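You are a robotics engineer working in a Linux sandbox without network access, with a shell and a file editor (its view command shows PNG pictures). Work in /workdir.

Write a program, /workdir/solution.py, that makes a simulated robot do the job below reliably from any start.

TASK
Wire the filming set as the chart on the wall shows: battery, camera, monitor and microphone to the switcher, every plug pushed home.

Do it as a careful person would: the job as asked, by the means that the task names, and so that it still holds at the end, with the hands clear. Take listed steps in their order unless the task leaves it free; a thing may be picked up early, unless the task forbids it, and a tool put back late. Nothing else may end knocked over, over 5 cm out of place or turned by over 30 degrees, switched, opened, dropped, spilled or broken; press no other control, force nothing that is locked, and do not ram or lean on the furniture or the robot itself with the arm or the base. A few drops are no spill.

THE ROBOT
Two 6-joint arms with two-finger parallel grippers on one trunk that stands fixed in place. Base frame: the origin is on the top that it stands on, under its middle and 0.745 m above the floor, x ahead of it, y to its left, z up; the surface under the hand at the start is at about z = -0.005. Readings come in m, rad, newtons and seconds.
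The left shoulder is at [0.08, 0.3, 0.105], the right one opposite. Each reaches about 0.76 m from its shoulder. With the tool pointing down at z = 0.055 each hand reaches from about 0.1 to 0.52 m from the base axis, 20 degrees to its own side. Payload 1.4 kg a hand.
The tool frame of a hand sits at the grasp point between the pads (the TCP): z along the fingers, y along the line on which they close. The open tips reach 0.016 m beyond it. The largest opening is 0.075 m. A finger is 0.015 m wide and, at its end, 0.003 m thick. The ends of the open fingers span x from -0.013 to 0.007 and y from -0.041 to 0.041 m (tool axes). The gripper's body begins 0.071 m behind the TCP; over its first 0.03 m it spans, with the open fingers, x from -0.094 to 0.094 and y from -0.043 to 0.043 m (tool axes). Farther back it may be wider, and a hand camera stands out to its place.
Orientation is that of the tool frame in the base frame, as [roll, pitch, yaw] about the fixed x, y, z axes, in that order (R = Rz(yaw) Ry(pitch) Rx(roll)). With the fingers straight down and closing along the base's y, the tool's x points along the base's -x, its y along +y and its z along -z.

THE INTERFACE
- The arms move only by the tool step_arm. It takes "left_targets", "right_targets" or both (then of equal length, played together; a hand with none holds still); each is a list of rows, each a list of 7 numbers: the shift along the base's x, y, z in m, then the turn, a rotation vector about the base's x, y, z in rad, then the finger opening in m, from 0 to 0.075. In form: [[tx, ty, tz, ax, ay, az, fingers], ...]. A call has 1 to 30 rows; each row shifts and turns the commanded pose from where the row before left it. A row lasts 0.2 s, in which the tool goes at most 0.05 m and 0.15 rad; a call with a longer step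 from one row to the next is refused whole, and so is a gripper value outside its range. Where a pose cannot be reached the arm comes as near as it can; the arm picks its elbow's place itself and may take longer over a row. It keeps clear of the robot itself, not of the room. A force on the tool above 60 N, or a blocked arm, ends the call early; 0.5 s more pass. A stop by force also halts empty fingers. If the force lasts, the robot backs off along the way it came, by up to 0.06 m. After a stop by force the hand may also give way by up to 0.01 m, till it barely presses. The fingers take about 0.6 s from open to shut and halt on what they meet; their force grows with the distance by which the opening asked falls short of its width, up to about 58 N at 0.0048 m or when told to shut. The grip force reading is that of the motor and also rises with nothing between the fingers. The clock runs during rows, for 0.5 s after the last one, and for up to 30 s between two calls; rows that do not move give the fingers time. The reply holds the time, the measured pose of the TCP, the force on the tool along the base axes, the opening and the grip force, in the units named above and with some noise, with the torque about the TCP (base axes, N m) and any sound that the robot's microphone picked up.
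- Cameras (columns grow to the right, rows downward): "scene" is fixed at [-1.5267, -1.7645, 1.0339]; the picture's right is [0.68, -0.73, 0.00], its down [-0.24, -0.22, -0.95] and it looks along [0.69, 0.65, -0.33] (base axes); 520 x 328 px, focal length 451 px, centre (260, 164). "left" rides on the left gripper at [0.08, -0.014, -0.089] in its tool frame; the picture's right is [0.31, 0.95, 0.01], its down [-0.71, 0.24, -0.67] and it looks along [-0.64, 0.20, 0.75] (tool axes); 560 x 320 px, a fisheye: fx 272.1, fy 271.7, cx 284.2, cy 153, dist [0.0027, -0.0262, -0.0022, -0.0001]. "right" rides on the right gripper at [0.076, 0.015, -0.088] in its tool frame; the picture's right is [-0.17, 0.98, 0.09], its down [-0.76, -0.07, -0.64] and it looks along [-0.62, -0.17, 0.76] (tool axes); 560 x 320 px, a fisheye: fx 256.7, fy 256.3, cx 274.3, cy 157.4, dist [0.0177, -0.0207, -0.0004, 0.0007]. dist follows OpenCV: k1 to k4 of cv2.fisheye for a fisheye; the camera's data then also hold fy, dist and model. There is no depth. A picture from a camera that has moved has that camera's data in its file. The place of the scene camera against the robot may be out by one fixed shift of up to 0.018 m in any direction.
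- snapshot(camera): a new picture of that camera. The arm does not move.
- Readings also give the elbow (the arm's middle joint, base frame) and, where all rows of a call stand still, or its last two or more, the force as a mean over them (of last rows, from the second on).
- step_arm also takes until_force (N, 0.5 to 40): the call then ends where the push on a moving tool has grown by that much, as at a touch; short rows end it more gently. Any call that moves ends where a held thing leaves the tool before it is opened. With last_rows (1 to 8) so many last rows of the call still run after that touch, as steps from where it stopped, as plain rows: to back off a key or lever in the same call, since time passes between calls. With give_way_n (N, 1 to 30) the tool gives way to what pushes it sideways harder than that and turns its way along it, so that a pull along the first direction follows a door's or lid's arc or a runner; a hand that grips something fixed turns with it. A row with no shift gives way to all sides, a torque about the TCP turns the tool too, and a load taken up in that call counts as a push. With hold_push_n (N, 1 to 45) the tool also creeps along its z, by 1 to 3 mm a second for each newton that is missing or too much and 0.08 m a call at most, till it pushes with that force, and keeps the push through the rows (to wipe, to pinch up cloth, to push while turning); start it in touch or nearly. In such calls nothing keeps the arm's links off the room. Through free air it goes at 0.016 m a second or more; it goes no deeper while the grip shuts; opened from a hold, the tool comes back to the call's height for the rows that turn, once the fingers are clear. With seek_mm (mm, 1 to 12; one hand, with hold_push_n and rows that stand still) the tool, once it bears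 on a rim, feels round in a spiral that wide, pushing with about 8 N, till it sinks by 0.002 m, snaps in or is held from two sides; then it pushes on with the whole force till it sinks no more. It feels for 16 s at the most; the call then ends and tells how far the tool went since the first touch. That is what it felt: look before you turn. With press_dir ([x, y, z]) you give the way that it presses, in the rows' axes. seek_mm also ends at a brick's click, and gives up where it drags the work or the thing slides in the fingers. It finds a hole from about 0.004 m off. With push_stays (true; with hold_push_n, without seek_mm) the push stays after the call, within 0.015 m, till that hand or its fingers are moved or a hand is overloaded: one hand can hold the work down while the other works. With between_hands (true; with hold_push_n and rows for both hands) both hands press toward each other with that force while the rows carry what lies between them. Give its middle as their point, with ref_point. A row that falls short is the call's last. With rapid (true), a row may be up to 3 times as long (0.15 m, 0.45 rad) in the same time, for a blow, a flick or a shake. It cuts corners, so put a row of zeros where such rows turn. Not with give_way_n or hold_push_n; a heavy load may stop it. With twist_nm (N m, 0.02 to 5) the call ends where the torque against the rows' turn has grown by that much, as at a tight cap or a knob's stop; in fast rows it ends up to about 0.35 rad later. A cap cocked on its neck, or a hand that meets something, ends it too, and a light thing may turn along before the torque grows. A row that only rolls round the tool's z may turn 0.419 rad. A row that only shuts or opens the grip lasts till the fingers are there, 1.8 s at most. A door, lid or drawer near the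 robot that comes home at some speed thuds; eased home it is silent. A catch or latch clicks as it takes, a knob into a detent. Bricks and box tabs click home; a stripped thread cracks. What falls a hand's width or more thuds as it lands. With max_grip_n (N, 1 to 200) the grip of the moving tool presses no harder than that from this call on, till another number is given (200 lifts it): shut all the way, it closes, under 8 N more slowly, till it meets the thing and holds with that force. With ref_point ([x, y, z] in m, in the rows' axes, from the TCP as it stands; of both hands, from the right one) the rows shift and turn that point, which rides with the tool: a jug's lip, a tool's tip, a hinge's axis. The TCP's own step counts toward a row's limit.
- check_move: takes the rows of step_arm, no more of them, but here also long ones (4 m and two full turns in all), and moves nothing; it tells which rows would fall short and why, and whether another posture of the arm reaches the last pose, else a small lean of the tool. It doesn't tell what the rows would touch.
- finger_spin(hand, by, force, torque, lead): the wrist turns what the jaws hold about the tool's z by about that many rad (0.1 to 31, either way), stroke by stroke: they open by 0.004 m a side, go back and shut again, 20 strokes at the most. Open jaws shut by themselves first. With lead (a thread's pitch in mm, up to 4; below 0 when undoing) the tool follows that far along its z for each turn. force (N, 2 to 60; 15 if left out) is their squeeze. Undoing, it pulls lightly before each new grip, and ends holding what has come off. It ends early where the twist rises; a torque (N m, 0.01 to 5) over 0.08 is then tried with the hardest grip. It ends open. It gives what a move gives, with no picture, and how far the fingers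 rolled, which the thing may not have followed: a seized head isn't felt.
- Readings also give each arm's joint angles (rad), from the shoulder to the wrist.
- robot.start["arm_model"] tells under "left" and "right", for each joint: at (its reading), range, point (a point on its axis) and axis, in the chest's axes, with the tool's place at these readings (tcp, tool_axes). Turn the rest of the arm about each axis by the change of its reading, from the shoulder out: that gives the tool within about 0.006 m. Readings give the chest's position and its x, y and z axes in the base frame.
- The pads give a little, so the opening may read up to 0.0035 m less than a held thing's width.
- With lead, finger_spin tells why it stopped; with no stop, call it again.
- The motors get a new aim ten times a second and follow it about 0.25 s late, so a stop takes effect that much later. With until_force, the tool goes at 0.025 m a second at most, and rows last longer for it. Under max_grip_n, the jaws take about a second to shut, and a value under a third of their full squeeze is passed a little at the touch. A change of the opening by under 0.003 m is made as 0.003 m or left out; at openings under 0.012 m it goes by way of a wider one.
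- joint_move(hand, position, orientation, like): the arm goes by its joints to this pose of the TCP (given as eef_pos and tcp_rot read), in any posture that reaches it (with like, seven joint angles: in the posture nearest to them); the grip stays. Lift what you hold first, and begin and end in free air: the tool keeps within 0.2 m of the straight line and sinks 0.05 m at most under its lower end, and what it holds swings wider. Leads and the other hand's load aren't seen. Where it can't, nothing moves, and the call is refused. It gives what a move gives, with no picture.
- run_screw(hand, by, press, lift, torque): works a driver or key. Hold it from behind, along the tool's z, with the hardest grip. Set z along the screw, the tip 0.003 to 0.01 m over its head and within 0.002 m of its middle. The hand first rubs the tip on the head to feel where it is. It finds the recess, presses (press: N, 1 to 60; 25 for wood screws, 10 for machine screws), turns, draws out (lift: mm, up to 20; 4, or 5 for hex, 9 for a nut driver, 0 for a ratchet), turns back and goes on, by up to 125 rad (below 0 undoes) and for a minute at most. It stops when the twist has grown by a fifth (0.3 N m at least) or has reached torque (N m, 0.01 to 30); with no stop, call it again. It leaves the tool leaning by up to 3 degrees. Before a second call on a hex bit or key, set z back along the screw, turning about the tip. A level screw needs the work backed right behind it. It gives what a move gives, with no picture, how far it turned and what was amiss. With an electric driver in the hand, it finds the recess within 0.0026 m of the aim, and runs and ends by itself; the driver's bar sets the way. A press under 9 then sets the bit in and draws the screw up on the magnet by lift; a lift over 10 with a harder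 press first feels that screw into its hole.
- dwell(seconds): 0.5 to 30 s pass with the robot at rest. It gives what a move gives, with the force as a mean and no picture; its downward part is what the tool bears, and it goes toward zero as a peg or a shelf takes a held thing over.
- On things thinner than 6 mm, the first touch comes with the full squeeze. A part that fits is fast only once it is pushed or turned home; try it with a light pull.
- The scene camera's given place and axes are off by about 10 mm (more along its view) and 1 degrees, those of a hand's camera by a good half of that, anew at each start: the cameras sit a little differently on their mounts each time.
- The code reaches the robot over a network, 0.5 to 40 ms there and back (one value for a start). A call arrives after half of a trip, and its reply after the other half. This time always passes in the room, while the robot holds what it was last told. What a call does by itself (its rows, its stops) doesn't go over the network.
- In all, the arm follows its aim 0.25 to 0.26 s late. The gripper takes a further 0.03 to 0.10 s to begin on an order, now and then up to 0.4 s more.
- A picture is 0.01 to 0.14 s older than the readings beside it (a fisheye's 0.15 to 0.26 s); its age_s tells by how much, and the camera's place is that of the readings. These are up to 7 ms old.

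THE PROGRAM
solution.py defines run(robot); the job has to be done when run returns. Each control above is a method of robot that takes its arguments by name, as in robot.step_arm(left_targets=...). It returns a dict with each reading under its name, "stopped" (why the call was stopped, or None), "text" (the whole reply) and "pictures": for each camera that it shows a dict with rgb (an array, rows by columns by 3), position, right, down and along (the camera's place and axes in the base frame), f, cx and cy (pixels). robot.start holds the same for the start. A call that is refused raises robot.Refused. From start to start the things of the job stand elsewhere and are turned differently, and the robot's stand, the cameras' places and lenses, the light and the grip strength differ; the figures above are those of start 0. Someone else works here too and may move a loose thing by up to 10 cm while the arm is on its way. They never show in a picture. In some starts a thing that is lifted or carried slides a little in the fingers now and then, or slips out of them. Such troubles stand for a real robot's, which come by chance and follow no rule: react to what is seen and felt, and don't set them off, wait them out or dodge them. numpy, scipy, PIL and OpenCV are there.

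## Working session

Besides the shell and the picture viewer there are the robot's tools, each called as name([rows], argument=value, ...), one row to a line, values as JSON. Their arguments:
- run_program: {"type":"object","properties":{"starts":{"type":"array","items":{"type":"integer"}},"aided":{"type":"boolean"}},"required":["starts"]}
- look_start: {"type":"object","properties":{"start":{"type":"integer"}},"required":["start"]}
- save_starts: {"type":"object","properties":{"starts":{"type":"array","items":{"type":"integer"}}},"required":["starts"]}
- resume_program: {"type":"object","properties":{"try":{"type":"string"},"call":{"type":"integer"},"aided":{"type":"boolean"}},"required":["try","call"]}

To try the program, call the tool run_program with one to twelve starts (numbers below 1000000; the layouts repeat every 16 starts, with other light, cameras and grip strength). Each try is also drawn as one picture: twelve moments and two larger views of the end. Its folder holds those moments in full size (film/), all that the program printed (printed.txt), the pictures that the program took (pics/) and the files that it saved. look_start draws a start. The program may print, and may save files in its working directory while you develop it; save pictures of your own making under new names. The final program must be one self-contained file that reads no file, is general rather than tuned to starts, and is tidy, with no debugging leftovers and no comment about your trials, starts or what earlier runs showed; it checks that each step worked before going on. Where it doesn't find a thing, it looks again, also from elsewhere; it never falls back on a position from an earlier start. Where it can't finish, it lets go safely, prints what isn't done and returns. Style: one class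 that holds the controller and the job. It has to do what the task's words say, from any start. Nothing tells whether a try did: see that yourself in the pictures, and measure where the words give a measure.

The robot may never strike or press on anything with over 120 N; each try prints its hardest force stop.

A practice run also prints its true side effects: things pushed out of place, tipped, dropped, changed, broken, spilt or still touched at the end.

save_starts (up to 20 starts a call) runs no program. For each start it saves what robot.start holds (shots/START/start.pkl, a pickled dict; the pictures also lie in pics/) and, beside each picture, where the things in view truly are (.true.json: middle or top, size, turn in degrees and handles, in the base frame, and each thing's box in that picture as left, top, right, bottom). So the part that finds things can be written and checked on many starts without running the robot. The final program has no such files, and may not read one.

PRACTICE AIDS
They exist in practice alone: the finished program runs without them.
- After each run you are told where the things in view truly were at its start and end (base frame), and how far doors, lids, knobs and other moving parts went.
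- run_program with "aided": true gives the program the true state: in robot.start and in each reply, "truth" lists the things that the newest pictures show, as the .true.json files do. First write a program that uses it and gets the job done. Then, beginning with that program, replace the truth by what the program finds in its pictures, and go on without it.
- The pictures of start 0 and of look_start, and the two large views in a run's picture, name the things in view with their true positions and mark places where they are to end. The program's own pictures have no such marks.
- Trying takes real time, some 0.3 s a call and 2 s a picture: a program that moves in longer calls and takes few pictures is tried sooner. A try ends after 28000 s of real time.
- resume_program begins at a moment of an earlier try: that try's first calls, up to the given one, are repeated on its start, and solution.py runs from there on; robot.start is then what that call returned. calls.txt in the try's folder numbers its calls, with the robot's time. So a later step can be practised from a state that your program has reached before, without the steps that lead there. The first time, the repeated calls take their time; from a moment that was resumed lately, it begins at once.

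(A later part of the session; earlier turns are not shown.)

```bash
cd /workdir; cat src/e_pick.py src/f_insert.py src/h_job.py src/z_main.py
```

```text
    # ---------------------------------------------------------------- picking plugs up

    @staticmethod
    def mirrored(hand, x, y, z, yaw, tilt):
        return np.array([x, y * SIDE[hand], z]), attitude(np.radians(yaw * SIDE[hand]), np.radians(tilt))

    def parked(self, hand):
        return length(self.pose(hand)[0] - self.mirrored(hand, *PARKED)[0]) < 0.03

    def park(self, hand):
        if not self.parked(hand):
            self.travel(hand, *self.mirrored(hand, *PARKED))

    def look_from(self, hand, pose):
        self.park(OTHER[hand])
        self.grip[hand] = WIDE
        self.travel(hand, *self.mirrored(hand, *pose), still=2)
        return self.look(hand)

    def search(self, colours, thorough):
        """Look over the table, from more and more places, for the loose plugs of these colours."""
        found = {colour: [] for colour in colours}
        wanted = {colour: 2 - list(self.seated.values()).count(colour) for colour in colours}
        first, second = sorted(SIDE, key=self.parked)
        for hand, pose in [(hand, pose) for hand, poses in ((first, LOOKOUTS[:3]), (second, LOOKOUTS), (first, LOOKOUTS[3:]))
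                           for pose in poses]:
            view = self.look_from(hand, pose)
            self.watch(view)
            for colour in colours:
                found[colour] = self.distinct(found[colour] + self.find_plugs(view, colour))
            if not thorough and all(sum(plug.score > 0.85 for plug in found[colour]) >= wanted[colour] for colour in colours):
                break
        return [plug for colour in colours for plug in found[colour][:wanted[colour]] if plug.score > 0.65]

    def clutter(self, plug, spots, opening):
        """How much of other leads lies where the fingers would close at these spots (x, y, yaw), from 0 to 1."""
        view = plug.view
        others = cv2.blur(sum(paint for colour, paint in view.paints.items() if colour != plug.colour), (3, 3))
        sweep = grid(np.linspace(-0.008, 0.012, 6), np.linspace(-1, 1, 17) * (opening / 2 + 0.004), [0.003])
        points = np.c_[spots[:, :2], np.full(len(spots), self.table)][:, None] + sweep @ turn(-spots[:, 2:] * UP)
        return np.sort(self.sample(others, self.project(view, self.eye(view), points)))[:, -4:].mean(1).clip(0, 1)

    def width(self, colour):
        return 2 * LEADS[colour].half[1] * self.scale / 1000

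    def grasps(self, plug, hand, ways, on_cord=False):
        """The grasps of a plug, or of its cord, in these ways (turn, tilt) that the hand can make."""
        width = 0.005 if on_cord else self.width(plug.colour)
        found = []
        for spot in plug.cord[1:20:2] if on_cord else [plug.place]:
            yaws, tilts, behind = spot[2] + ways[:, 0], ways[:, 1], length(spot[:2] - plug.place[:2])
            toes = np.r_[spot[:2], self.table] - 0.003 * ahead(spot[2]) + (GRIP_POINT[0] + 0.003) * ahead(yaws)
            frames = attitude(yaws, tilts)
            hovers = toes + 0.055 * UP - 0.03 * tilts[:, None] * ahead(yaws), attitude(yaws, 0.6 * tilts)
            for slack in (0.018, 0.009):
                opening = width + slack
                room = np.minimum(self.room(hand, toes, frames, opening), self.room(hand, *hovers, opening))
                clutter = self.clutter(plug, np.c_[toes[:, :2], yaws], opening)
                costs = (6 * np.maximum(clutter - 0.2, 0) + 0.004 / np.maximum(room, 1e-4) + 0.004 / slack
                         + 0.05 * np.abs(np.sin(ways[:, 0])) / slack + on_cord + 10 * behind)
                found += [Record(plug=plug, hand=hand, way=ways[i], toe=toes[i], frame=frames[i], opening=opening, width=width,
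                                 hover=(hovers[0][i], hovers[1][i]), on_cord=on_cord, spot=spot, behind=behind, cost=costs[i])
                          for i in np.flatnonzero(room > 0.002)]
        return sorted(found, key=lambda grasp: grasp.cost)

    def touch_down(self, hand, toe, frame):
        """Lower the fingers on to the table, and tell whether they got that far."""
        for force in (4, 7):
            if self.pose(hand)[0][2] > toe[2] + 0.004:
                self.shift(hand, toe - 0.012 * UP, frame, step=0.003, until_force=force)
        return self.pose(hand)[0][2] < toe[2] + 0.009

    def take(self, grasp, ways):
        """Look at a plug from close by, then grip and lift it. Returns the grasp that was made, or None."""
        hand, colour = grasp.hand, grasp.plug.colour
        self.park(OTHER[hand])
        for _ in range(3):
            self.grip[hand] = grasp.opening
            if not self.travel(hand, *grasp.hover, still=2):
                return None
            view = self.look(hand)
            plugs = [plug for plug in self.find_plugs(view, colour)
                     if length(plug.place[:2] - grasp.plug.place[:2]) < 0.12]
            if plugs:
                plug = min(plugs, key=lambda plug: length(plug.place[:2] - grasp.plug.place[:2]))
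                options = self.grasps(plug, hand, ways, grasp.on_cord)
            else:
                options = [grasp] * grasp.on_cord
            if not options:
                return None
            planned, grasp = grasp, min(options, key=lambda option: option.cost + 20 * length(option.toe - grasp.toe))
            if length(grasp.toe - planned.toe) < 0.015 and length(turn_between(grasp.frame, planned.frame)) < 0.3:
                break
        self.grip[hand] = grasp.opening
        if not (self.settle(hand, grasp.toe + 0.018 * UP, grasp.frame, 0.001, 3) and self.touch_down(hand, grasp.toe, grasp.frame)):
            return self.let_go(hand)
        toe, sight = self.pose(hand)[0], grasp.toe - self.eye(view)[0]
        self.shift(hand, grasp.toe + sight * min(toe[2] - self.table, 0.005) / sight[2] + 0.0015 * UP, grasp.frame, still=1)
        if not -0.0035 < self.fingers(hand, 0) - grasp.width < 0.0015 + 0.01 * grasp.on_cord:
            return self.let_go(hand)
        toe, frame = self.pose(hand)
        self.held = Record(colour=colour, width=grasp.width, tilt=grasp.way[1], seat=np.zeros(6),
                           tether=self.tether(colour, grasp.behind))
        self.shift(hand, toe + 0.06 * UP, frame)
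        return grasp if self.holds(hand) else self.let_go(hand)

    def holds(self, hand):
        return self.grip[hand] == 0 and self.reading[hand + '_opening'] > max(0.001, self.held.width - 0.004)

    def let_go(self, hand):
        """Open the fingers a little and lift them off what they held."""
        self.fingers(hand, min(WIDE, max(self.grip[hand], self.reading[hand + '_opening'] + 0.012)))
        toe, frame = self.pose(hand)
        self.shift(hand, toe + 0.03 * UP - 0.02 * frame[:, 2], frame, step=0.012)

    def anchor(self, colour):
        """Where a lead is plugged in already: the socket and the yaw of its plug; or None."""
        return next(((self.socket(*socket), self.gear[socket[0]][3])
                     for socket, seated in self.seated.items() if seated == colour), None)

    def tether(self, colour, behind=0.0):
        """The ball within which a lead that is held so far behind its plug doesn't pull at its other end."""
        anchor = self.anchor(colour)
        return anchor and (anchor[0] - 0.06 * ahead(anchor[1]), CORD_REACH - 1.2 * behind)

    def lay_down(self, hand, toe, frame, way):
        """Draw what the hand holds along way to a spot on the table, so that its cord trails, and let it go."""
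        start = toe + 0.03 * UP - 0.05 * way
        if self.room(hand, start, frame, self.held.width) < 0.005:
            start = toe + 0.03 * UP
        if self.holds(hand) and self.travel(hand, start, frame, 0.03, self.held.tether) and self.holds(hand):
            self.shift(hand, toe + 0.012 * UP, frame)
            self.shift(hand, toe + 0.003 * UP, frame)
        self.let_go(hand)

    def resting_places(self, plug, sockets):
        """Where a plug could lie (x, y, yaw) to be picked up for one of these sockets, and what each costs."""
        x, y, twist = grid(np.arange(0.18, 0.41, 0.035), np.arange(-0.35, 0.351, 0.035), [-0.5, 0, 0.5]).T
        points, anchor = np.c_[x, y, np.full(len(x), self.table)], self.anchor(plug.colour)
        if anchor:
            pull = points - anchor[0] + 0.16 * ahead(anchor[1])
            span = length(points - self.tether(plug.colour)[0])
            costs = np.where(span < CORD_REACH - 0.02, 12 * np.abs(span - 0.3), np.inf)
        else:
            pull = points - np.r_[plug.cord[:15][-1, :2], self.table]
            costs = 15 * np.maximum(0.2 - length(pull), 0) + 2 * length(points[:, :2] - plug.place[:2])
        places = np.c_[x, y, np.arctan2(pull[:, 1], pull[:, 0]) + twist]
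        room = np.zeros(len(places))
        for hand in SIDE:
            for tilt in {tilt for socket in sockets for tilt in self.tilts(hand, socket, plug.colour)[:1]}:
                room = np.maximum(room, np.min([self.room(hand, points, attitude(places[:, 2] + stray, tilt), 0.04)
                                                for stray in (-0.35, 0.35, -twist)], 0))
        costs = costs + np.where(room > 0.01, 0.03 / np.maximum(room, 0.01), np.inf) + np.abs(twist)
        costs = costs + 3 * self.clutter(plug, places, 0.06) + 1 - self.sample(plug.view.bare, self.project(plug.view, self.eye(plug.view), points))
        return places[np.isfinite(costs)], costs[np.isfinite(costs)]

    def shifts(self, plug, sockets):
        """The ways to move a plug to where it can be picked up well: grasps with a goal each."""
        places, costs = self.resting_places(plug, sockets)
        ways, found = grid([0, np.pi], [0.05, 0.55]), []
        for hand in SIDE if len(places) else ():
            best = {}
            for grasp in self.grasps(plug, hand, ways) + self.grasps(plug, hand, ways, on_cord=True):
                best.setdefault((*grasp.way, grasp.on_cord), grasp)
            for grasp in best.values():
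                toes = np.c_[places[:, :2], np.full(len(places), self.table)] - min(0.06, grasp.behind) * ahead(places[:, 2])
                frames = attitude(places[:, 2] + grasp.way[0], grasp.way[1])
                total = costs + np.where(self.room(hand, toes, frames, 0.04) > 0.01, grasp.cost, np.inf)
                if tether := self.tether(plug.colour, grasp.behind):
                    total[length(toes - tether[0]) > tether[1]] = np.inf
                goal = np.argmin(total)
                grasp.cost, grasp.goal = total[goal], (toes[goal], frames[goal], ahead(places[goal, 2]))
                found.append(grasp)
        return [grasp for grasp in found if np.isfinite(grasp.cost)]

    # ---------------------------------------------------------------- plugging in

    def in_hand(self, seat):
        """The middle and the axes, in the tool frame, of a held plug that sits so far off its usual seat."""
        level = attitude(0.0, self.held.tilt).T
        return (seat[..., :3] - GRIP_POINT) @ level.T, level @ heading(seat[..., 3], seat[..., 4], seat[..., 5])

    def gauge(self, views):
        """Fit the held plug's seat in the fingers to its outline and the rim of its rear end."""
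        colour, eye = self.held.colour, self.eye_on_hand(views[0].hand)
        shape, clear = self.plug_shape(colour), 1 - np.float32(self.finger_cover(views[0], [np.sign(eye[0][1])], -0.0003))
        tint = np.c_[np.array(LEADS[colour].tint), [0.2, 0.2, 0.2]].astype(np.float32)
        images = [view.rgb @ tint for view in views]

        def score(seats):
            middles, axes = self.in_hand(seats)
            total = 0
            for points in (shape, shape[shape[:, 0] < 0]):
                pixels, normals, spans = self.outline(views[0], eye, middles[:, None] + points @ np.swapaxes(axes, 1, 2), 5)
                steps = [length(self.sample(image, pixels - normals) - self.sample(image, pixels + normals)) for image in images]
                edge = np.mean([step / np.hypot(step, 40) for step in steps], 0)
                seen = self.sample(clear, pixels - 1.5 * normals)
                total = total + np.average(np.mean(edge * seen + 0.5 * (1 - seen), 2), 1, spans[..., 0])
            return total / 2 - 0.005 * np.sum((seats / SEAT_SPREAD) ** 2, 1)

        quality, self.held.seat = climb(score, self.held.seat, 2 * SEAT_SPREAD, rounds=16)
        return quality

    def plug_pose(self, tip, yaw):
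        """The hand's pose that puts the held plug's tip at this point, level and heading along yaw."""
        middle, axes = self.in_hand(self.held.seat)
        lead, frame = LEADS[self.held.colour], heading(yaw) @ axes.T
        return tip - ahead(yaw) * (lead.half[0] + lead.tip) * self.scale / 1000 - frame @ middle, frame

    def run_out(self, name):
        """How far a piece of gear can slide before it meets the batten behind the switcher."""
        place, row = self.gear[name], self.gear['switcher']
        rear = place[:3] + 0.122 * self.scale * ahead(place[3])
        return max(0, (row[:3] - rear) @ ahead(row[3]) + 0.13 * self.scale) / max(0.1, np.cos(place[3] - row[3]))

    def tilts(self, hand, socket, colour):
        """The tilts at which a hand can push a plug home in this socket, the best first."""
        yaw = self.gear[socket[0]][3]
        home = self.socket(*socket) + heading(yaw) @ (GRIP_POINT - [0.0135, 0, 0])
        frames, opening = attitude(yaw, TILTS), self.width(colour) + 0.01
        room = np.minimum(*(self.room(hand, home + step, frames, opening) for step in (0, 0.04 * UP - 0.05 * ahead(yaw))))
        reach = self.leeway(hand, self.posture(hand, home + self.run_out(socket[0]) * ahead(yaw), frames))
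        return [TILTS[i] for i in np.argsort(-np.minimum(room, 0.007), kind='stable') if room[i] > 0.002 and reach[i] > 0.05]

    def press(self, hand, toe, frame, force):
        """Hold a pose and push with a force, by aiming the soft joints beyond it."""
        joints = self.posture(hand, toe, frame)
        if self.leeway(hand, joints) < 0:
            return False
        _, _, points, axes = self.chain(hand, joints)
        torques = np.sum(np.cross(toe + frame @ [-0.007, 0, -0.003] - points, force) * axes, 1)
        goal = joints - self.offsets(hand, joints - self.error[hand][:6]) + torques / STIFFNESS
        count = 2 + int(np.abs(goal - self.aim[hand]).max() / 0.06)
        return self.drive(hand, np.linspace(self.aim[hand], goal, count + 1)[1:], still=2)

    def push(self, hand, toe, frame, way, most):
        """Push along way, ever harder while nothing yields, up to a force. Tells whether the plug snapped home."""
        self.aim[hand], self.sounds, force, gone = self.motors(hand), [], 2, 0
        for _ in range(90):
            snapped = self.snapped()
            if not self.press(hand, toe + way * (gone + 0.0005), frame, force * (way - 0.12 * UP)):
                break
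            before, gone = gone, (self.pose(hand)[0] - toe) @ way
            force += 2 * (gone - before < 0.002)
            if snapped or force > most or not self.holds(hand):
                break
        self.press(hand, *self.pose(hand), 0 * way)
        return self.snapped()

    def snapped(self):
        return any('snap' in sound for sound in self.sounds)

    def sight(self, view, socket, depth):
        """Correct a face's place, by up to depth along its way, by the print that the fingers leave free."""
        name, eye = socket[0], self.eye(view)
        place, drawing, half = self.gear[name], self.drawings[name], GEAR[name].width / 2 - 3
        middle, axes = self.in_hand(self.held.seat)
        plug = middle + (self.plug_shape(self.held.colour) * [2, 1.3, 1.4] - [0.01, 0, 0]) @ axes.T
        free = np.float32(~self.finger_cover(view) & ~self.cover(view, self.eye_on_hand(view.hand), [plug]))
        image = view.grey - cv2.GaussianBlur(view.grey * free, (0, 0), 8) / (cv2.GaussianBlur(free, (0, 0), 8) + 1e-6)
        image *= free / np.sqrt(cv2.GaussianBlur(free * image ** 2, (0, 0), 12) + 25)
        spots = grid(np.arange(-half, half, 1.2), np.arange(-24, 32, 1.2))
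        spots = spots[length(self.on_face(place, *spots.T) - self.socket(*socket)) < 0.1]
        sheet = cv2.GaussianBlur(drawing.sheet, (0, 0), 1.3) - cv2.GaussianBlur(drawing.sheet, (0, 0), 8)
        points, ink = self.on_face(place, *spots.T), self.sample(sheet, 2 * (spots + [drawing.middle, 50]) - 0.5)
        pixels, ways = self.project(view, eye, points), heading(place[3]).T
        slopes = np.float32(self.project(view, eye, points + 0.001 * ways[:, None]) - pixels) / 0.001

        def score(shifts):
            seen = self.sample(image, np.float32(pixels) + np.tensordot(np.float32(shifts), slopes, 1))
            return seen @ ink / (length(seen) * length(ink) + 1e-9) - 0.02 * np.sum((shifts / spread) ** 2, 1)

        spread = np.array([depth, 0.003 + depth / 2, 0.003])
        quality, shift = climb(score, np.zeros(3), spread, rounds=9)
        if quality > 0.2:
            self.gear[name] = place + np.r_[shift @ ways, 0]
        return quality

    def tip(self, hand):
        """Where the held plug's tip is."""
        (toe, frame), (middle, axes), lead = self.pose(hand), self.in_hand(self.held.seat), LEADS[self.held.colour]
        return toe + frame @ (middle + axes[:, 0] * (lead.half[0] + lead.tip) * self.scale / 1000)

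    def line_up(self, hand, socket, offset):
        """Bring the held plug's tip before a socket, this far off its middle. Tells whether both could be seen."""
        name, yaw = socket[0], self.gear[socket[0]][3]
        if not self.travel(hand, *self.plug_pose(self.socket(*socket) + heading(yaw) @ [-0.02, 0, 0.04], yaw), 0.03,
                           self.held.tether, still=2):
            return False
        above = self.look(hand)
        reading = self.holds(hand) and self.track(above, name, self.gear[name])
        if not reading or self.gauge([above]) < 0.3:
            return False
        self.gear[name], yaw = reading[1], reading[1][3]

        def pose(gap, up=0.0):
            return self.plug_pose(self.socket(*socket) + heading(yaw) @ (offset + [-gap, 0, up]), yaw)

        self.settle(hand, *pose(0.012, 0.003), 0.001, 2)
        before = self.look(hand)
        self.sight(before, socket, 0.002)
        self.gauge([above, before])
        return self.settle(hand, *pose(0.007), 0.0004, 2) and self.settle(hand, *pose(0.004), 0.0004, 5)

    def plug_in(self, hand, socket):
        """Push the held plug home in a socket, trying round the spot where the socket shows."""
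        name, back = socket[0], LEADS[self.held.colour].tip / 1000 + 0.012
        for aside, up in PROBES:
            offset = np.array([0, aside, up]) / 1000
            if not self.line_up(hand, socket, offset):
                return False
            yaw = self.gear[name][3]
            toe, frame = self.plug_pose(self.socket(*socket) + heading(yaw) @ offset, yaw)
            for most in PUSHES:
                if self.push(hand, toe, frame, ahead(yaw), most):
                    self.gear[name] += np.r_[(self.tip(hand) - (back - 0.012) * ahead(yaw) - self.socket(*socket))[:2], 0, 0]
                    return True
                self.shift(hand, self.pose(hand)[0] - back * ahead(yaw), frame, 0.008, still=2)
                self.gear[name] += np.r_[(self.tip(hand) + 0.007 * ahead(yaw) - self.socket(*socket))[:2], 0, 0]
                self.sight(self.look(hand), socket, back - 0.004)
                toe = self.pose(hand)[0]
                if (self.socket(*socket) - self.tip(hand)) @ ahead(yaw) > 0.005 or not self.holds(hand):
                    break
            else:
                self.let_go(hand)
                return False
        return False
    # ---------------------------------------------------------------- the job

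    def watch(self, view):
        """Bring the places of the gear up to date from a view."""
        for name, place in self.gear.items():
            if reading := self.track(view, name, place):
                self.gear[name] = np.r_[reading[1][:2], self.table + SOCKET_HEIGHT * self.scale, reading[1][3]]

    def survey(self):
        """Find the gear, and calibrate the arms and their cameras on it."""
        for hand in SIDE:
            self.grip[hand] = WIDE
            self.shift(hand, self.pose(hand)[0] + [-0.01, 0, 0.06], attitude(0.0, 0.25))
            self.shift(hand, *self.mirrored(hand, *SURVEY[0]), step=0.04)
        views = [self.look_from(hand, pose) for hand in SIDE for pose in SURVEY]
        self.toes = [(views[i * len(SURVEY)], self.find_toes(hand, views)) for i, hand in enumerate(SIDE)]
        self.discover(views, list(GEAR))
        self.calibrate(views)
        for hand, side in SIDE.items():
            self.park(OTHER[hand])
            near = sorted(self.gear, key=lambda name: -side * self.gear[name][1])[:3]
            for index, yaw, tilt, roll, up in CLOSE_UPS:
                place = self.gear[near[index]]
                yaw = place[3] + side * np.radians(yaw)
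                frame = attitude(yaw, np.radians(tilt), side * np.radians(roll))
                toes = place[:3] + up * UP - np.array([[0.07], [0.1], [0.13]]) * ahead(yaw)
                toes = toes[self.room(hand, toes, frame, WIDE) > 0.02]
                if len(toes) and self.travel(hand, toes[0], frame, still=2):
                    views.append(self.look(hand))
        self.calibrate(views)

    def read_chart(self):
        return {'battery': '12 V', 'camera': 'IN 2', 'monitor': 'OUT', 'microphone': 'MIC'}

    def open_sockets(self, links):
        """For each lead that is to be plugged in next, the sockets that it may go to."""
        sockets = {}
        for colour, lead in LEADS.items():
            for link in links:
                ends = [self.seated.get(socket) for socket in link]
                if colour in ends and None in ends:
                    return {colour: [link[ends.index(None)]]}
                if ends == [None, None] and colour not in self.seated.values() and GEAR[link[0][0]].sockets[0][1] == lead.kind:
                    sockets.setdefault(colour, []).append(link[0])
        return sockets

    def choices(self, plugs, sockets):
        """What could be done next with these plugs: grasps that lead to a socket, or to a better place."""
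        choices = []
        for plug in plugs:
            for socket in sockets[plug.colour]:
                for hand in SIDE:
                    tilts = self.tilts(hand, socket, plug.colour)[:1]
                    ways = grid([0, -0.15, 0.15, -0.3, 0.3], tilts)
                    for grasp in self.grasps(plug, hand, ways)[:1] if tilts else ():
                        grasp.socket, grasp.ways = socket, ways
                        grasp.cost += 3 * length(self.socket(*socket)[:2] - plug.place[:2])
                        choices.append(grasp)
            for grasp in self.shifts(plug, sockets[plug.colour]):
                grasp.socket, grasp.ways = None, grasp.way[None]
                grasp.cost += 1.5
                choices.append(grasp)
        return choices

    def wire(self, links):
        tried, fruitless = Counter(), 0
        while (sockets := self.open_sockets(links)) and fruitless < 8:
            fruitless += 1
            choices = self.choices(self.search(sockets, fruitless // 3), sockets)
            for choice in choices:
                choice.key = choice.hand, choice.plug.colour, choice.socket, choice.on_cord, len(self.seated)
            if not choices:
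                continue
            choice = min(choices, key=lambda choice: choice.cost + 1.5 * tried[choice.key])
            tried[choice.key] += 1
            fruitless *= not self.carry_out(choice)

    def carry_out(self, choice):
        """Pick a plug up and take it to its socket or its new place. Tells whether it went home in a socket."""
        hand, grasp = choice.hand, self.take(choice, choice.ways)
        if grasp and choice.socket and self.plug_in(hand, choice.socket):
            self.seated[choice.socket] = choice.plug.colour
            self.let_go(hand)
            return True
        if grasp:
            self.lay_down(hand, *((grasp.toe, grasp.frame, ahead(grasp.spot[2])) if choice.socket else choice.goal))
        return False

    def run(self):
        self.survey()
        chart = self.read_chart()
        links = [((name, GEAR[name].sockets[0][2]), ('switcher', label)) for name, label in chart.items() if name in self.gear]
        self.wire(links)
        for hand in SIDE:
            self.park(hand)
        for socket in sum(links, ()):
            if socket not in self.seated:
                print('Not plugged in: %s, %s' % socket)


def run(robot):
    Wirer(robot).run()
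```

```bash
cd /workdir; cat dev/wrap.py dev/off.py dev/mk.sh dev/lg.sh dev/res.py dev/ed.py dev/show.py; cat dev/t18.py dev/t19.py
```

```text
import pickle, builtins, time, traceback, copy
np.set_printoptions(precision=1, suppress=True, linewidth=220)
def log(*a):
    with open('log.txt', 'a') as f: builtins.print(*a, file=f)
d = np.radians
def mm(v): return '[' + ' '.join('%.1f' % (x * 1e3) for x in np.ravel(v)) + ']'
def cm(v): return '[' + ' '.join('%.0f' % (x * 1e3) for x in np.ravel(v)) + ']'
def dg(v): return '<' + ' '.join('%.0f' % ((np.degrees(x) + 180) % 360 - 180) for x in np.ravel(v)) + '>'
class Proxy:
    def __init__(s, r):
        s.r = r; s.start = {k: v for k, v in r.start.items() if k != 'truth'}; s.Refused = r.Refused; s.truth = []; s.calls = 0; s.moves = []; s.last = {}
        st = dict(s.start); st['pictures'] = {h: {k: v for k, v in p.items() if k != 'rgb'} for h, p in st['pictures'].items()}; pickle.dump(st, open('start.pkl', 'wb'))
    def snapshot(s, **k):
        o = s.r.snapshot(**k); s.calls += 1; s.truth = o.get('truth') or []; s.pic = dict(o['pictures'][k['camera']]); s.pic['rgb'] = np.array(s.pic['rgb'])
        for t in s.truth:
            if t['name'] in GEAR:
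                p = np.r_[np.array(t['centre'])[:2] * 1e3, (t['yaw'] + 270) % 360 - 180]; q = s.last.setdefault(t['name'], p)
                if np.abs(p - q).max() > 8: log('      ~', t['name'], cm(q / 1e3), cm(p / 1e3)); s.last[t['name']] = p
        return o
    def step_arm(s, **k):
        o = s.r.step_arm(**k); s.calls += 1; s.truth = o.get('truth') or s.truth
        s.moves.append((k, {a: v for a, v in o.items() if a not in ('pictures', 'truth', 'text')}))
        if o.get('heard') or (o['stopped'] and 'until_force' not in k): log('    !', s.calls, o.get('heard'), str(o['stopped'])[:90], [f.name for f in traceback.extract_stack() if f.name not in ('drive', 'follow', 'step_arm')][-4:])
        return o
class Dev(Wirer):
    n = 0; target = None
    def look(self, h):
        v = super().look(h); v.n = self.n; tag = traceback.extract_stack()[-2].name
        pickle.dump(dict(tag=tag, hand=h, pic=self.robot.pic, truth=self.robot.truth, call=self.robot.calls, o={k: x for k, x in self.reading.items() if k not in ('pictures', 'truth')},
                         state={k: getattr(self, k) for k in ('error', 'gear', 'table', 'scale', 'seated', 'held', 'grip', 'target')}), open(f's{self.n:03d}.pkl', 'wb')); self.n += 1
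        return v
    def tgear(self, name):
        for t in self.robot.truth:
            if t['name'] == name:
                a = d(t['yaw'] + 90); k = max(t['size']) / {'switcher': .254, 'battery': .148, 'camera': .146, 'monitor': .194, 'microphone': .21}[name]
                return np.r_[(np.array(t['centre']) - ahead(a) * t['size'][1] / 2)[:2], t['foot_top_z'][0] + 0.0407 * k, a], k
    def tplug(self, col, near):
        T = [t for t in self.robot.truth if t['name'] == col + ' plug']
        if T:
            t = min(T, key=lambda t: length(np.array(t['centre'])[:2] - near[:2])); return np.array(t['centre']), d(t['yaw'] + 90), d(t['tilt'] - 90), t['size'][2]
    def rel(self, h):
        g, p = self.tgear(self.target[0]), self.tplug(self.held.colour, self.pose(h)[0])
        if not (g and p): return ''
        u = next(s[0] for s in GEAR[self.target[0]].sockets if s[2] == self.target[1]); S = g[0][:3] + ahead(g[0][3] - np.pi / 2) * u * g[1] / 1e3
        return mm((p[0] + heading(p[1], p[2])[:, 0] * p[3] / 2 - S) @ heading(g[0][3])) + dg([p[1] - g[0][3], p[2]])
    def travel(self, h, toe, frame, *a, **k):
        p = self.pose(h)[0]; r = super().travel(h, toe, frame, *a, **k)
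        if not r: log('    NO TRAVEL #%d' % self.n, h, cm(p), cm(toe), dg(self.posture(h, np.asarray(toe, float), frame)), 'at', cm(self.pose(h)[0]), traceback.extract_stack()[-2].name)
        return r
    def calibrate(self, V):
        r = super().calibrate(V); log('cal k %.3f table %.1f' % (self.scale, self.table * 1e3), ' '.join(n[:3] + cm(g[:2]) + dg(g[3]) for n, g in self.gear.items()))
    def search(self, *a):
        P = super().search(*a); log(' search #%d' % self.n, ' '.join('%s%s%s%.2f' % (p.colour[0], cm(p.place[:2]), dg(p.place[2]), p.score) for p in P)); return P
    def carry_out(self, c):
        log('DO call %d #%d t%.0f' % (self.robot.calls, self.n, self.reading['t']), c.hand, c.plug.colour, cm(c.spot[:2]), dg(c.spot[2]), 'way', dg(c.way), 'cord' * c.on_cord, c.socket or 'to ' + cm(c.goal[0][:2]) + dg(np.arctan2(c.goal[2][1], c.goal[2][0])), 'cost %.1f' % c.cost)
        r = super().carry_out(c); log('  ==> SEATED' if r else '  ==> -'); return r
    def touch_down(self, h, toe, frame):
        r = super().touch_down(h, toe, frame); self.td = mm(self.pose(h)[0] - toe); return r
    def fingers(self, h, o):
        r = super().fingers(h, o)
        if o == 0: self.td += ' shut' + mm(r)
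        return r
    def take(self, g, ways):
        self.td = ''; r = super().take(g, ways); log('  take', bool(r), self.td, r and dg(r.way) + cm(r.opening)); return r
    def gauge(self, V):
        q = super().gauge(V); self.gs += ' #%d q%.2f' % (V[-1].n, q) + (mm(self.held.seat[:3]) + dg(self.held.seat[3:5])) * (len(V) > 1); return q
    def sight(self, v, s, depth):
        g = self.gear[s[0]].copy(); r = super().sight(v, s, depth); self.gs += ' sight%.2f' % r + mm((self.gear[s[0]] - g)[:3] @ heading(g[3]))
        if depth > .005: log('    after', self.gs, mm((self.tip(v.hand) - self.socket(*s)) @ heading(g[3])), 'true', self.rel(v.hand)); self.gs = ''
        return r
    def plug_in(self, h, s):
        self.target = s; self.gs = ''; r = super().plug_in(h, s); self.target = None
        if self.gs: log('  ', self.gs)
        return r
    def push(self, h, toe, frame, way, *a):
        self.tr = []; self.p0 = toe, np.array([way, np.cross(UP, way), UP]); s = mm(self.p0[1] @ (self.pose(h)[0] - toe)) + ' true' + (self.rel(h) if self.target else '')
        r = super().push(h, toe, frame, way, *a); log('  ', self.gs, 'push', s.split('true')[1], 'SNAP' * self.snapped(), self.tr[-2] if len(self.tr) > 1 else ''); self.gs = ''
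        with open('push.txt', 'a') as f: builtins.print(self.target, self.robot.calls, s, *self.tr, sep='\n  ', file=f)
        return r
    def press(self, h, toe, frame, F):
        r = super().press(h, toe, frame, F); self.tr.append('%.0f' % length(F[:2]) + mm(self.p0[1] @ (self.pose(h)[0] - self.p0[0])) + (self.rel(h) if self.target else '') + 'F' + cm(self.p0[1] @ self.reading[h + '_wrist_force'] / 1e3)); return r
def run(robot):
    w = Dev(Proxy(robot)); t = time.time()
    try: w.run()
    except Exception: log(traceback.format_exc()); print('EXCEPTION')
    pickle.dump(w.robot.moves, open('moves.pkl', 'wb')); log('END seated', len(w.seated), 'calls', w.robot.calls, 'pics', w.n, 't %.0f real %.0f' % (w.reading['t'], time.time() - t))
import sys,glob,pickle,time
exec(''.join(open(f).read() for f in sorted(glob.glob('/workdir/src/[a-y]_*.py'))))
np.set_printoptions(precision=2,suppress=True,linewidth=200); d=np.radians
def load(run):
    L=[pickle.load(open(f,'rb')) for f in sorted(glob.glob(f'/workdir/runs/{run}/s[0-9]*.pkl'))]; n=int(run.split('start')[1])
    import os
    class Rb:
        start=pickle.load(open(f'/workdir/runs/{run}/start.pkl' if os.path.exists(f'/workdir/runs/{run}/start.pkl') else f'/workdir/shots/{n}/start.pkl','rb'))
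        def snapshot(s,camera): return {'pictures':{camera:s.pic}}
    w=Wirer(Rb()); V=[]; w.true={}
    for r in L:
        w.robot.pic=r['pic']; w.reading=r['o']; v=w.look(r['hand']); v.rec=r; v.tag=r['tag']; V.append(v)
        for t in r['truth'] or []:
            if t['name'] in GEAR and t['name'] not in w.true:
                a=d(t['yaw']+90); k=max(t['size'])/{'switcher':.254,'battery':.148,'camera':.146,'monitor':.194,'microphone':.21}[t['name']]; w.tk=k if t['name']=='switcher' else getattr(w,'tk',k); w.tz=t['foot_top_z'][0]
                c=np.array(t['centre'])-ahead(a)*t['size'][1]/2; w.true[t['name']]=np.r_[c[:2],w.tz+.041*k,a]
    return w,V

def at(run,i):
    """the Wirer and the view as they were at picture i of a run"""
    r=pickle.load(open(f'/workdir/runs/{run}/s{i:03d}.pkl','rb'))
    class Rb:
        start=pickle.load(open(f'/workdir/runs/{run}/start.pkl','rb'))
        def snapshot(s,camera): return {'pictures':{camera:r['pic']}}
    w=Wirer(Rb()); w.__dict__.update(r['state']); w.reading=r['o']; v=w.look(r['hand']); v.rec=r; return w,v
def moves(run,a,b):
    w,_=at(run,len(glob.glob(f'/workdir/runs/{run}/s[0-9]*.pkl'))-1); M=pickle.load(open(f'/workdir/runs/{run}/moves.pkl','rb'))
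    for k,o in M:
        if a<=o['t']<=b:
            h='left' if 'left_targets' in k else 'right'; w.reading=o; p,R=w.pose(h); q=w.joints(h)
            print('%.0f'%o['t'],h[0],len(k[h+'_targets']),np.round(p*1e3,1),np.round(np.degrees(q)),'cl %.0f'%(1e3*w.clearance(h,q,o[h+'_opening'])),np.round(o[h+'_wrist_force']),'op %.1f'%(o[h+'_opening']*1e3),str(o['stopped'] or '')[:60])
def survey_views(run,n=24,last=24):
    w,_=at(run,last); V=[at(run,i)[1] for i in range(n)]; return w,V
#!/bin/bash
cd /workdir; if [ "$1" = final ]; then cat src/*.py > solution.py; else cat src/[a-y]_*.py dev/wrap.py $1 > solution.py; fi; python -m py_compile solution.py && wc -l solution.py; rm -rf __pycache__
#!/bin/bash
# one line per action
for r in "$@"; do echo "=== $r"; grep -v '^cal' /workdir/runs/$r/log.txt | tr '\n' ' ' | sed -E 's/ +/ /g; s/ search/\nS/g; s/! [0-9]+ snap None \[[^]]*\]//g; s/ call [0-9]+//g; s/ t[0-9]+ / /g; s/take True/T/g; s/take False/F/g; s/ None//g; s/==> //g; s/[(]'"'"'switcher'"'"', //g; s/, '"'"'(VIDEO|SOUND|12 V)'"'"'[)]//g; s/['"'"'()]//g; s/ way//g; s/ cost / c/g' | sed -E 's/^(S #[0-9]+) ([wrby]\[[^D]*){3,}DO/\1 .. DO/; s/DO #[0-9]+ //'; echo; done
"""res.py RUN PIC BODYFILE: a dev solution that starts with the state saved at picture PIC"""
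import sys,pickle,base64,glob,subprocess
run,i,body=sys.argv[1],int(sys.argv[2]),open(sys.argv[3]).read()
r=pickle.load(open(f'/workdir/runs/{run}/s{i:03d}.pkl','rb')); st=pickle.load(open(f'/workdir/runs/{run}/start.pkl','rb'))
blob=base64.b64encode(pickle.dumps((st,r['state']))).decode()
open('/tmp/res_tail.py','w').write(f'''
def run(robot):
    import base64
    st, state = pickle.loads(base64.b64decode("{blob}")); p = Proxy.__new__(Proxy); p.__dict__.update(r=robot, start=st, Refused=robot.Refused, truth=robot.start.get('truth') or [], calls=0, moves=[], last={{}})
    pickle.dump(st, open('start.pkl', 'wb')); w = Dev(p); w.__dict__.update(state); w.reading = robot.start; w.aim = {{h: w.motors(h) for h in SIDE}}; w.gs = w.td = ''
    try: body(w, p)
    except Exception: log(traceback.format_exc()); print('EXCEPTION')
    pickle.dump(w.robot.moves, open('moves.pkl', 'wb')); log('END seated', len(w.seated), 'calls', p.calls)
{body}''')
subprocess.run(['/workdir/dev/mk.sh','/tmp/res_tail.py']); print('picture at call',r['call'])
def sub(f,*pairs):
    import glob
    f=glob.glob('/workdir/src/'+f+'_*.py')[0] if len(f)==1 else f
    s=open(f).read()
    for a,b in zip(pairs[::2],pairs[1::2]):
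        assert s.count(a)==1,(a,s.count(a)); s=s.replace(a,b)
    open(f,'w').write(s)
def method(name,text):
    """replace a whole method (with its decorator) in whichever src file holds it"""
    import glob,re
    for f in glob.glob('/workdir/src/*.py'):
        s=open(f).read(); m=re.search(r'(    @\w+\n)?    def '+name+r'\(.*?(?=\n    (def |@|# ---)|\Z)',s,re.S)
        if m:
            open(f,'w').write(s[:m.start()]+text.strip('\n')+'\n'*bool(text)+s[m.end()+(not text):]); return
    raise KeyError(name)
import sys,pickle,numpy as np; sys.path.insert(0,'/workdir/dev')
from mont import mont
import glob
run=sys.argv[1]; idx=list(eval(sys.argv[2])); sc=float(sys.argv[3]); cols=int(sys.argv[4]); crop=eval(sys.argv[5]) if len(sys.argv)>5 else (0,320,0,560)
L=[pickle.load(open(f'/workdir/runs/{run}/s{i:03d}.pkl','rb')) for i in idx]
mont([(255*(r['pic']['rgb'][crop[0]:crop[1],crop[2]:crop[3],::-1]/255.)**0.75).astype(np.uint8) for r in L],cols,'/workdir/view/a.png',sc,labels=[f"{i} {r['hand'][0]} {r['tag']}" for i,r in zip(idx,L)])
import sys; sys.path.insert(0,'/workdir/dev')
from off import *
from mont import mont
I=[]
for run in sys.argv[1:]:
    w,V=survey_views(run,23,25); sw=w.gear['switcher']; E=[w.eye(v) for v in V]
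    F=[np.float32(~w.finger_cover(v,margin=.004)&~w.cover(v,e,[w.lattice(np.array(b),5,.004) for b in w.blocks(w.gear)])&~w.cover(v,w.eye_on_hand(v.hand),[w.skin(HAND_BALLS[:6,:3]-TOE,HAND_BALLS[:6,3]+.004)])&(v.rgb.max(2)>15)) for v,e in zip(V,E)]
    D=[w.detail(v.grey)*f for v,f in zip(V,F)]
    def plane(p): return np.r_[sw[:2]+p[0]*ahead(sw[3]+p[1])[:2],w.table,sw[3]+p[1]]
    x,y=np.meshgrid(np.arange(-300,200,3.),np.arange(-330,-90,3.))
    def sc(p):
        P=w.on_face(plane(p),x,y); S=np.array([w.sample(dd,w.project(v,e,P)) for v,e,dd in zip(V,E,D)]); return (S.sum(0)**2).sum()/(S**2).sum()
    b=max(grid(np.arange(.2,.42,.01),np.arange(-.12,.13,.04)),key=sc)
    for s in (.5,.25,.12): b=max(b+s*grid([-.02,-.01,0,.01,.02],[-.05,0,.05]),key=sc)
    print(run,b[0],np.degrees(b[1]),plane(b),w.scale,sc(b))
    def mos(P,F):
        num=den=0
        for v,e,f in zip(V,E,F):
            px=w.project(v,e,P); wt=w.sample(cv2.erode(f,np.ones((5,5))),px).clip(0,1)/length(P-e[0])**6*((P-e[0])@e[1][:,2]>.1); num=num+w.sample(v.rgb,px)*wt[...,None]; den=den+wt
        return np.uint8((num/(den[...,None]+1e-9)).clip(0,255))[...,::-1].copy()
    x,y=np.meshgrid(np.arange(-350,250,.5),np.arange(-420,-20,.5)); a=mos(w.on_face(plane(b),x,y,1),F); cv2.imwrite(f'/tmp/wall_{run}.png',a)
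    x,y=np.meshgrid(np.arange(-650,650,1.3),np.arange(0,400,1.3)); pl=plane(b); im=mos(w.on_face(pl,x,0*y-30,1)-ahead(pl[3])*y[...,None]/1e3,F)
    for bx in w.blocks(w.gear):
        c=(w.lattice(np.array(bx),2)-pl[:3])@heading(pl[3])*1e3; cv2.polylines(im,[cv2.convexHull(np.int32(np.c_[650-c[:,1],-c[:,0]]/1.3))],True,(0,255,255))
    for u in range(-600,601,100): cv2.putText(im,'|%d'%u,(int((u+650)/1.3)-2,10),0,.35,(0,255,0))
    for u in range(50,400,50): cv2.putText(im,'-%d'%u,(0,int(u/1.3)+3),0,.35,(0,255,0))
    a=cv2.resize(a,None,fx=im.shape[0]/800,fy=im.shape[0]/800,interpolation=cv2.INTER_AREA)
    for u in range(-300,201,100): cv2.putText(a,'|%d'%u,(int((u+350)/1.3)-2,300),0,.35,(0,255,0))
    cv2.imwrite(f'/tmp/top_{run}.png',np.hstack([im,a]))
import sys; sys.path.insert(0,'/workdir/dev')
from off import *
from mont import mont
C={n:[] for n in ('battery','microphone','camera','monitor')}
for run in ['019_start%d'%i for i in (0,3,6,10,11)]:
    for i in range(26,75):
        w,v=at(run,i); e=w.eye(v); fc=np.float32(~w.finger_cover(v)&(v.rgb.max(2)>15))
        for n in C:
            g=w.gear[n]; c=g[:3]+.06*ahead(g[3])+.08*UP; r=c-e[0]; P=g[:3]+grid([.0,.06,.12],[0],[.03,.08,.11+.05*(n[0]=='m')])@heading(g[3]).T
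            if r@e[1][:,2]>0 and w.sample(fc,w.project(v,e,P)).min()>.9: C[n].append((abs(r@ahead(g[3]+np.pi/2))/length(r)**1.3,run,i))
I=[];L=[]
for n in C:
    seen=[]
    for s,run,i in sorted(C[n],reverse=True):
        if run in seen or len(seen)>2: continue
        seen.append(run); w,v=at(run,i); g=w.gear[n]; x,y=np.meshgrid(np.arange(-30,150,.6),np.arange(225,0,-.6)); P=np.r_[g[:2],w.table]+(x[...,None]*ahead(g[3])+y[...,None]*UP)*w.scale/1e3
        im=np.uint8(255*(w.sample(v.rgb,w.project(v,w.eye(v),P)).clip(0,255)/255)**.7)[...,::-1].copy()
        for u in range(0,121,20): cv2.putText(im,'|%d'%u,(int((u+30)/.6)-2,262),0,.3,(0,255,0))
        for u in range(20,221,20): cv2.putText(im,'-%d'%u,(0,int((225-u)/.6)+3),0,.3,(0,255,0)); im[int((225-u)/.6),50::33]=(0,255,0)
        I.append(im); L.append(f'{run[-2:]} {i}')
mont(I,6,'/workdir/view/a.png',1,rot=False,labels=L)
```

View /workdir/view/lay0.png

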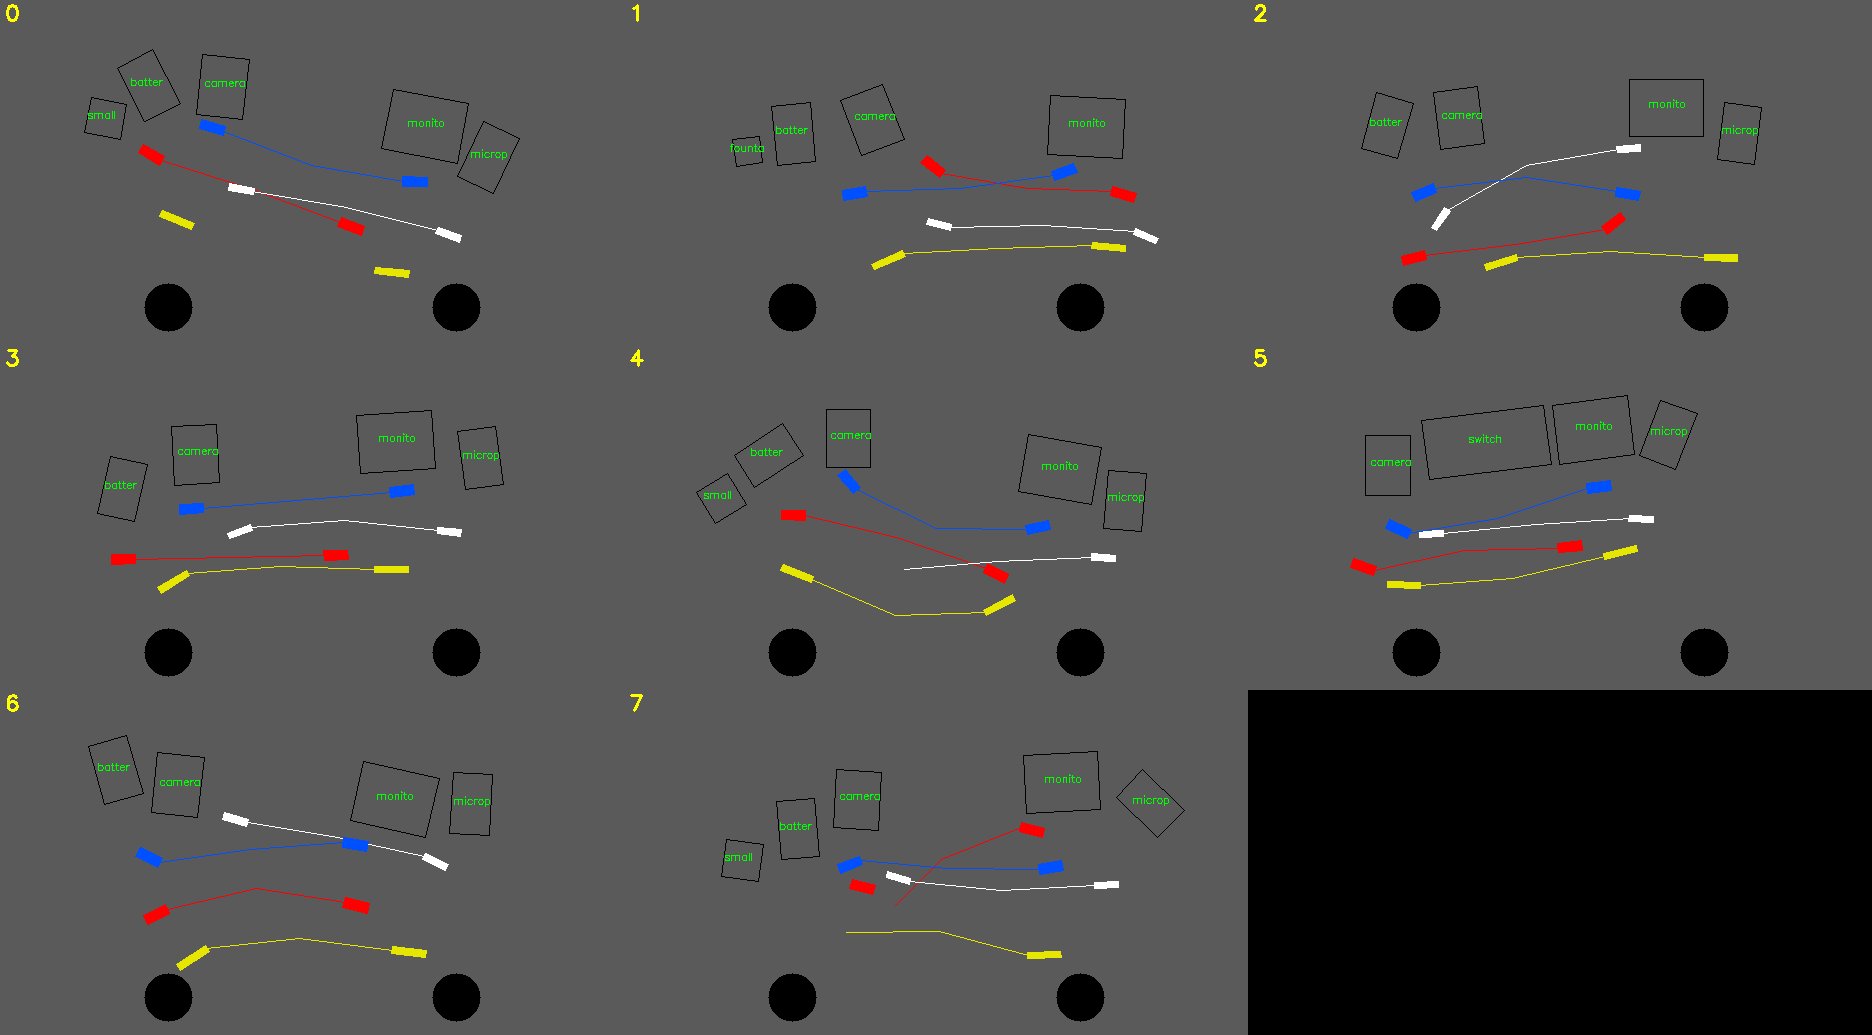

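View /workdir/view/lay1.png

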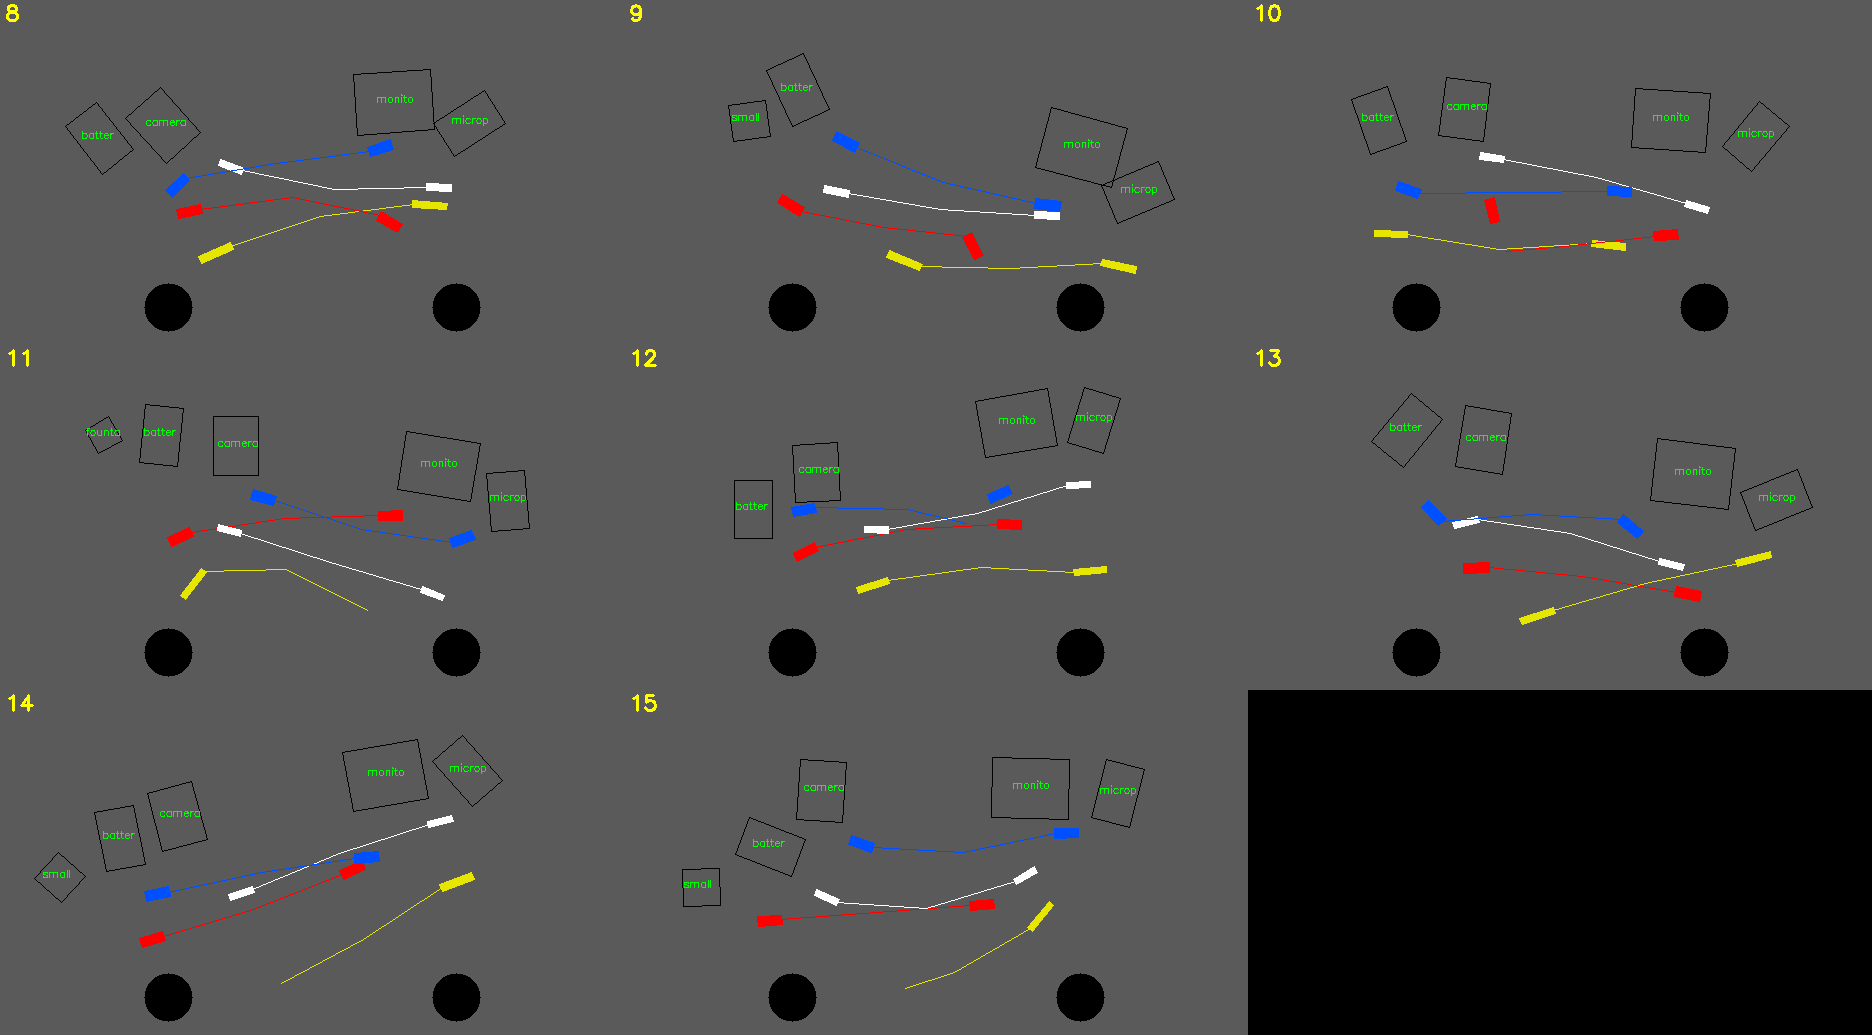

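```bash
cd /workdir; ls /tmp/wall_* /tmp/top_*; python -c "
import cv2,numpy as np,glob
a=[cv2.resize(cv2.imread(f),None,fx=.45,fy=.45,interpolation=cv2.INTER_AREA) for f in sorted(glob.glob('/tmp/wall_*'))[:2]]
cv2.imwrite('view/a.png',np.hstack(a))"; ls runs/016_start5 | head -50; sed -n 1,30p runs/016_start5/printed.txt
```

```text
/tmp/top_019_start0.png
/tmp/top_019_start10.png
/tmp/top_019_start11.png
/tmp/top_019_start2.png
/tmp/top_019_start3.png
/tmp/top_019_start6.png
/tmp/wall_019_start0.png
/tmp/wall_019_start10.png
/tmp/wall_019_start11.png
/tmp/wall_019_start2.png
/tmp/wall_019_start3.png
/tmp/wall_019_start6.png
calls.txt
film
film.png
log.txt
pics
printed.txt
s000.pkl
s001.pkl
s002.pkl
s003.pkl
s004.pkl
s005.pkl
s006.pkl
s007.pkl
s008.pkl
s009.pkl
s010.pkl
s011.pkl
s012.pkl
s013.pkl
s014.pkl
s015.pkl
s016.pkl
s017.pkl
s018.pkl
solution.py
```

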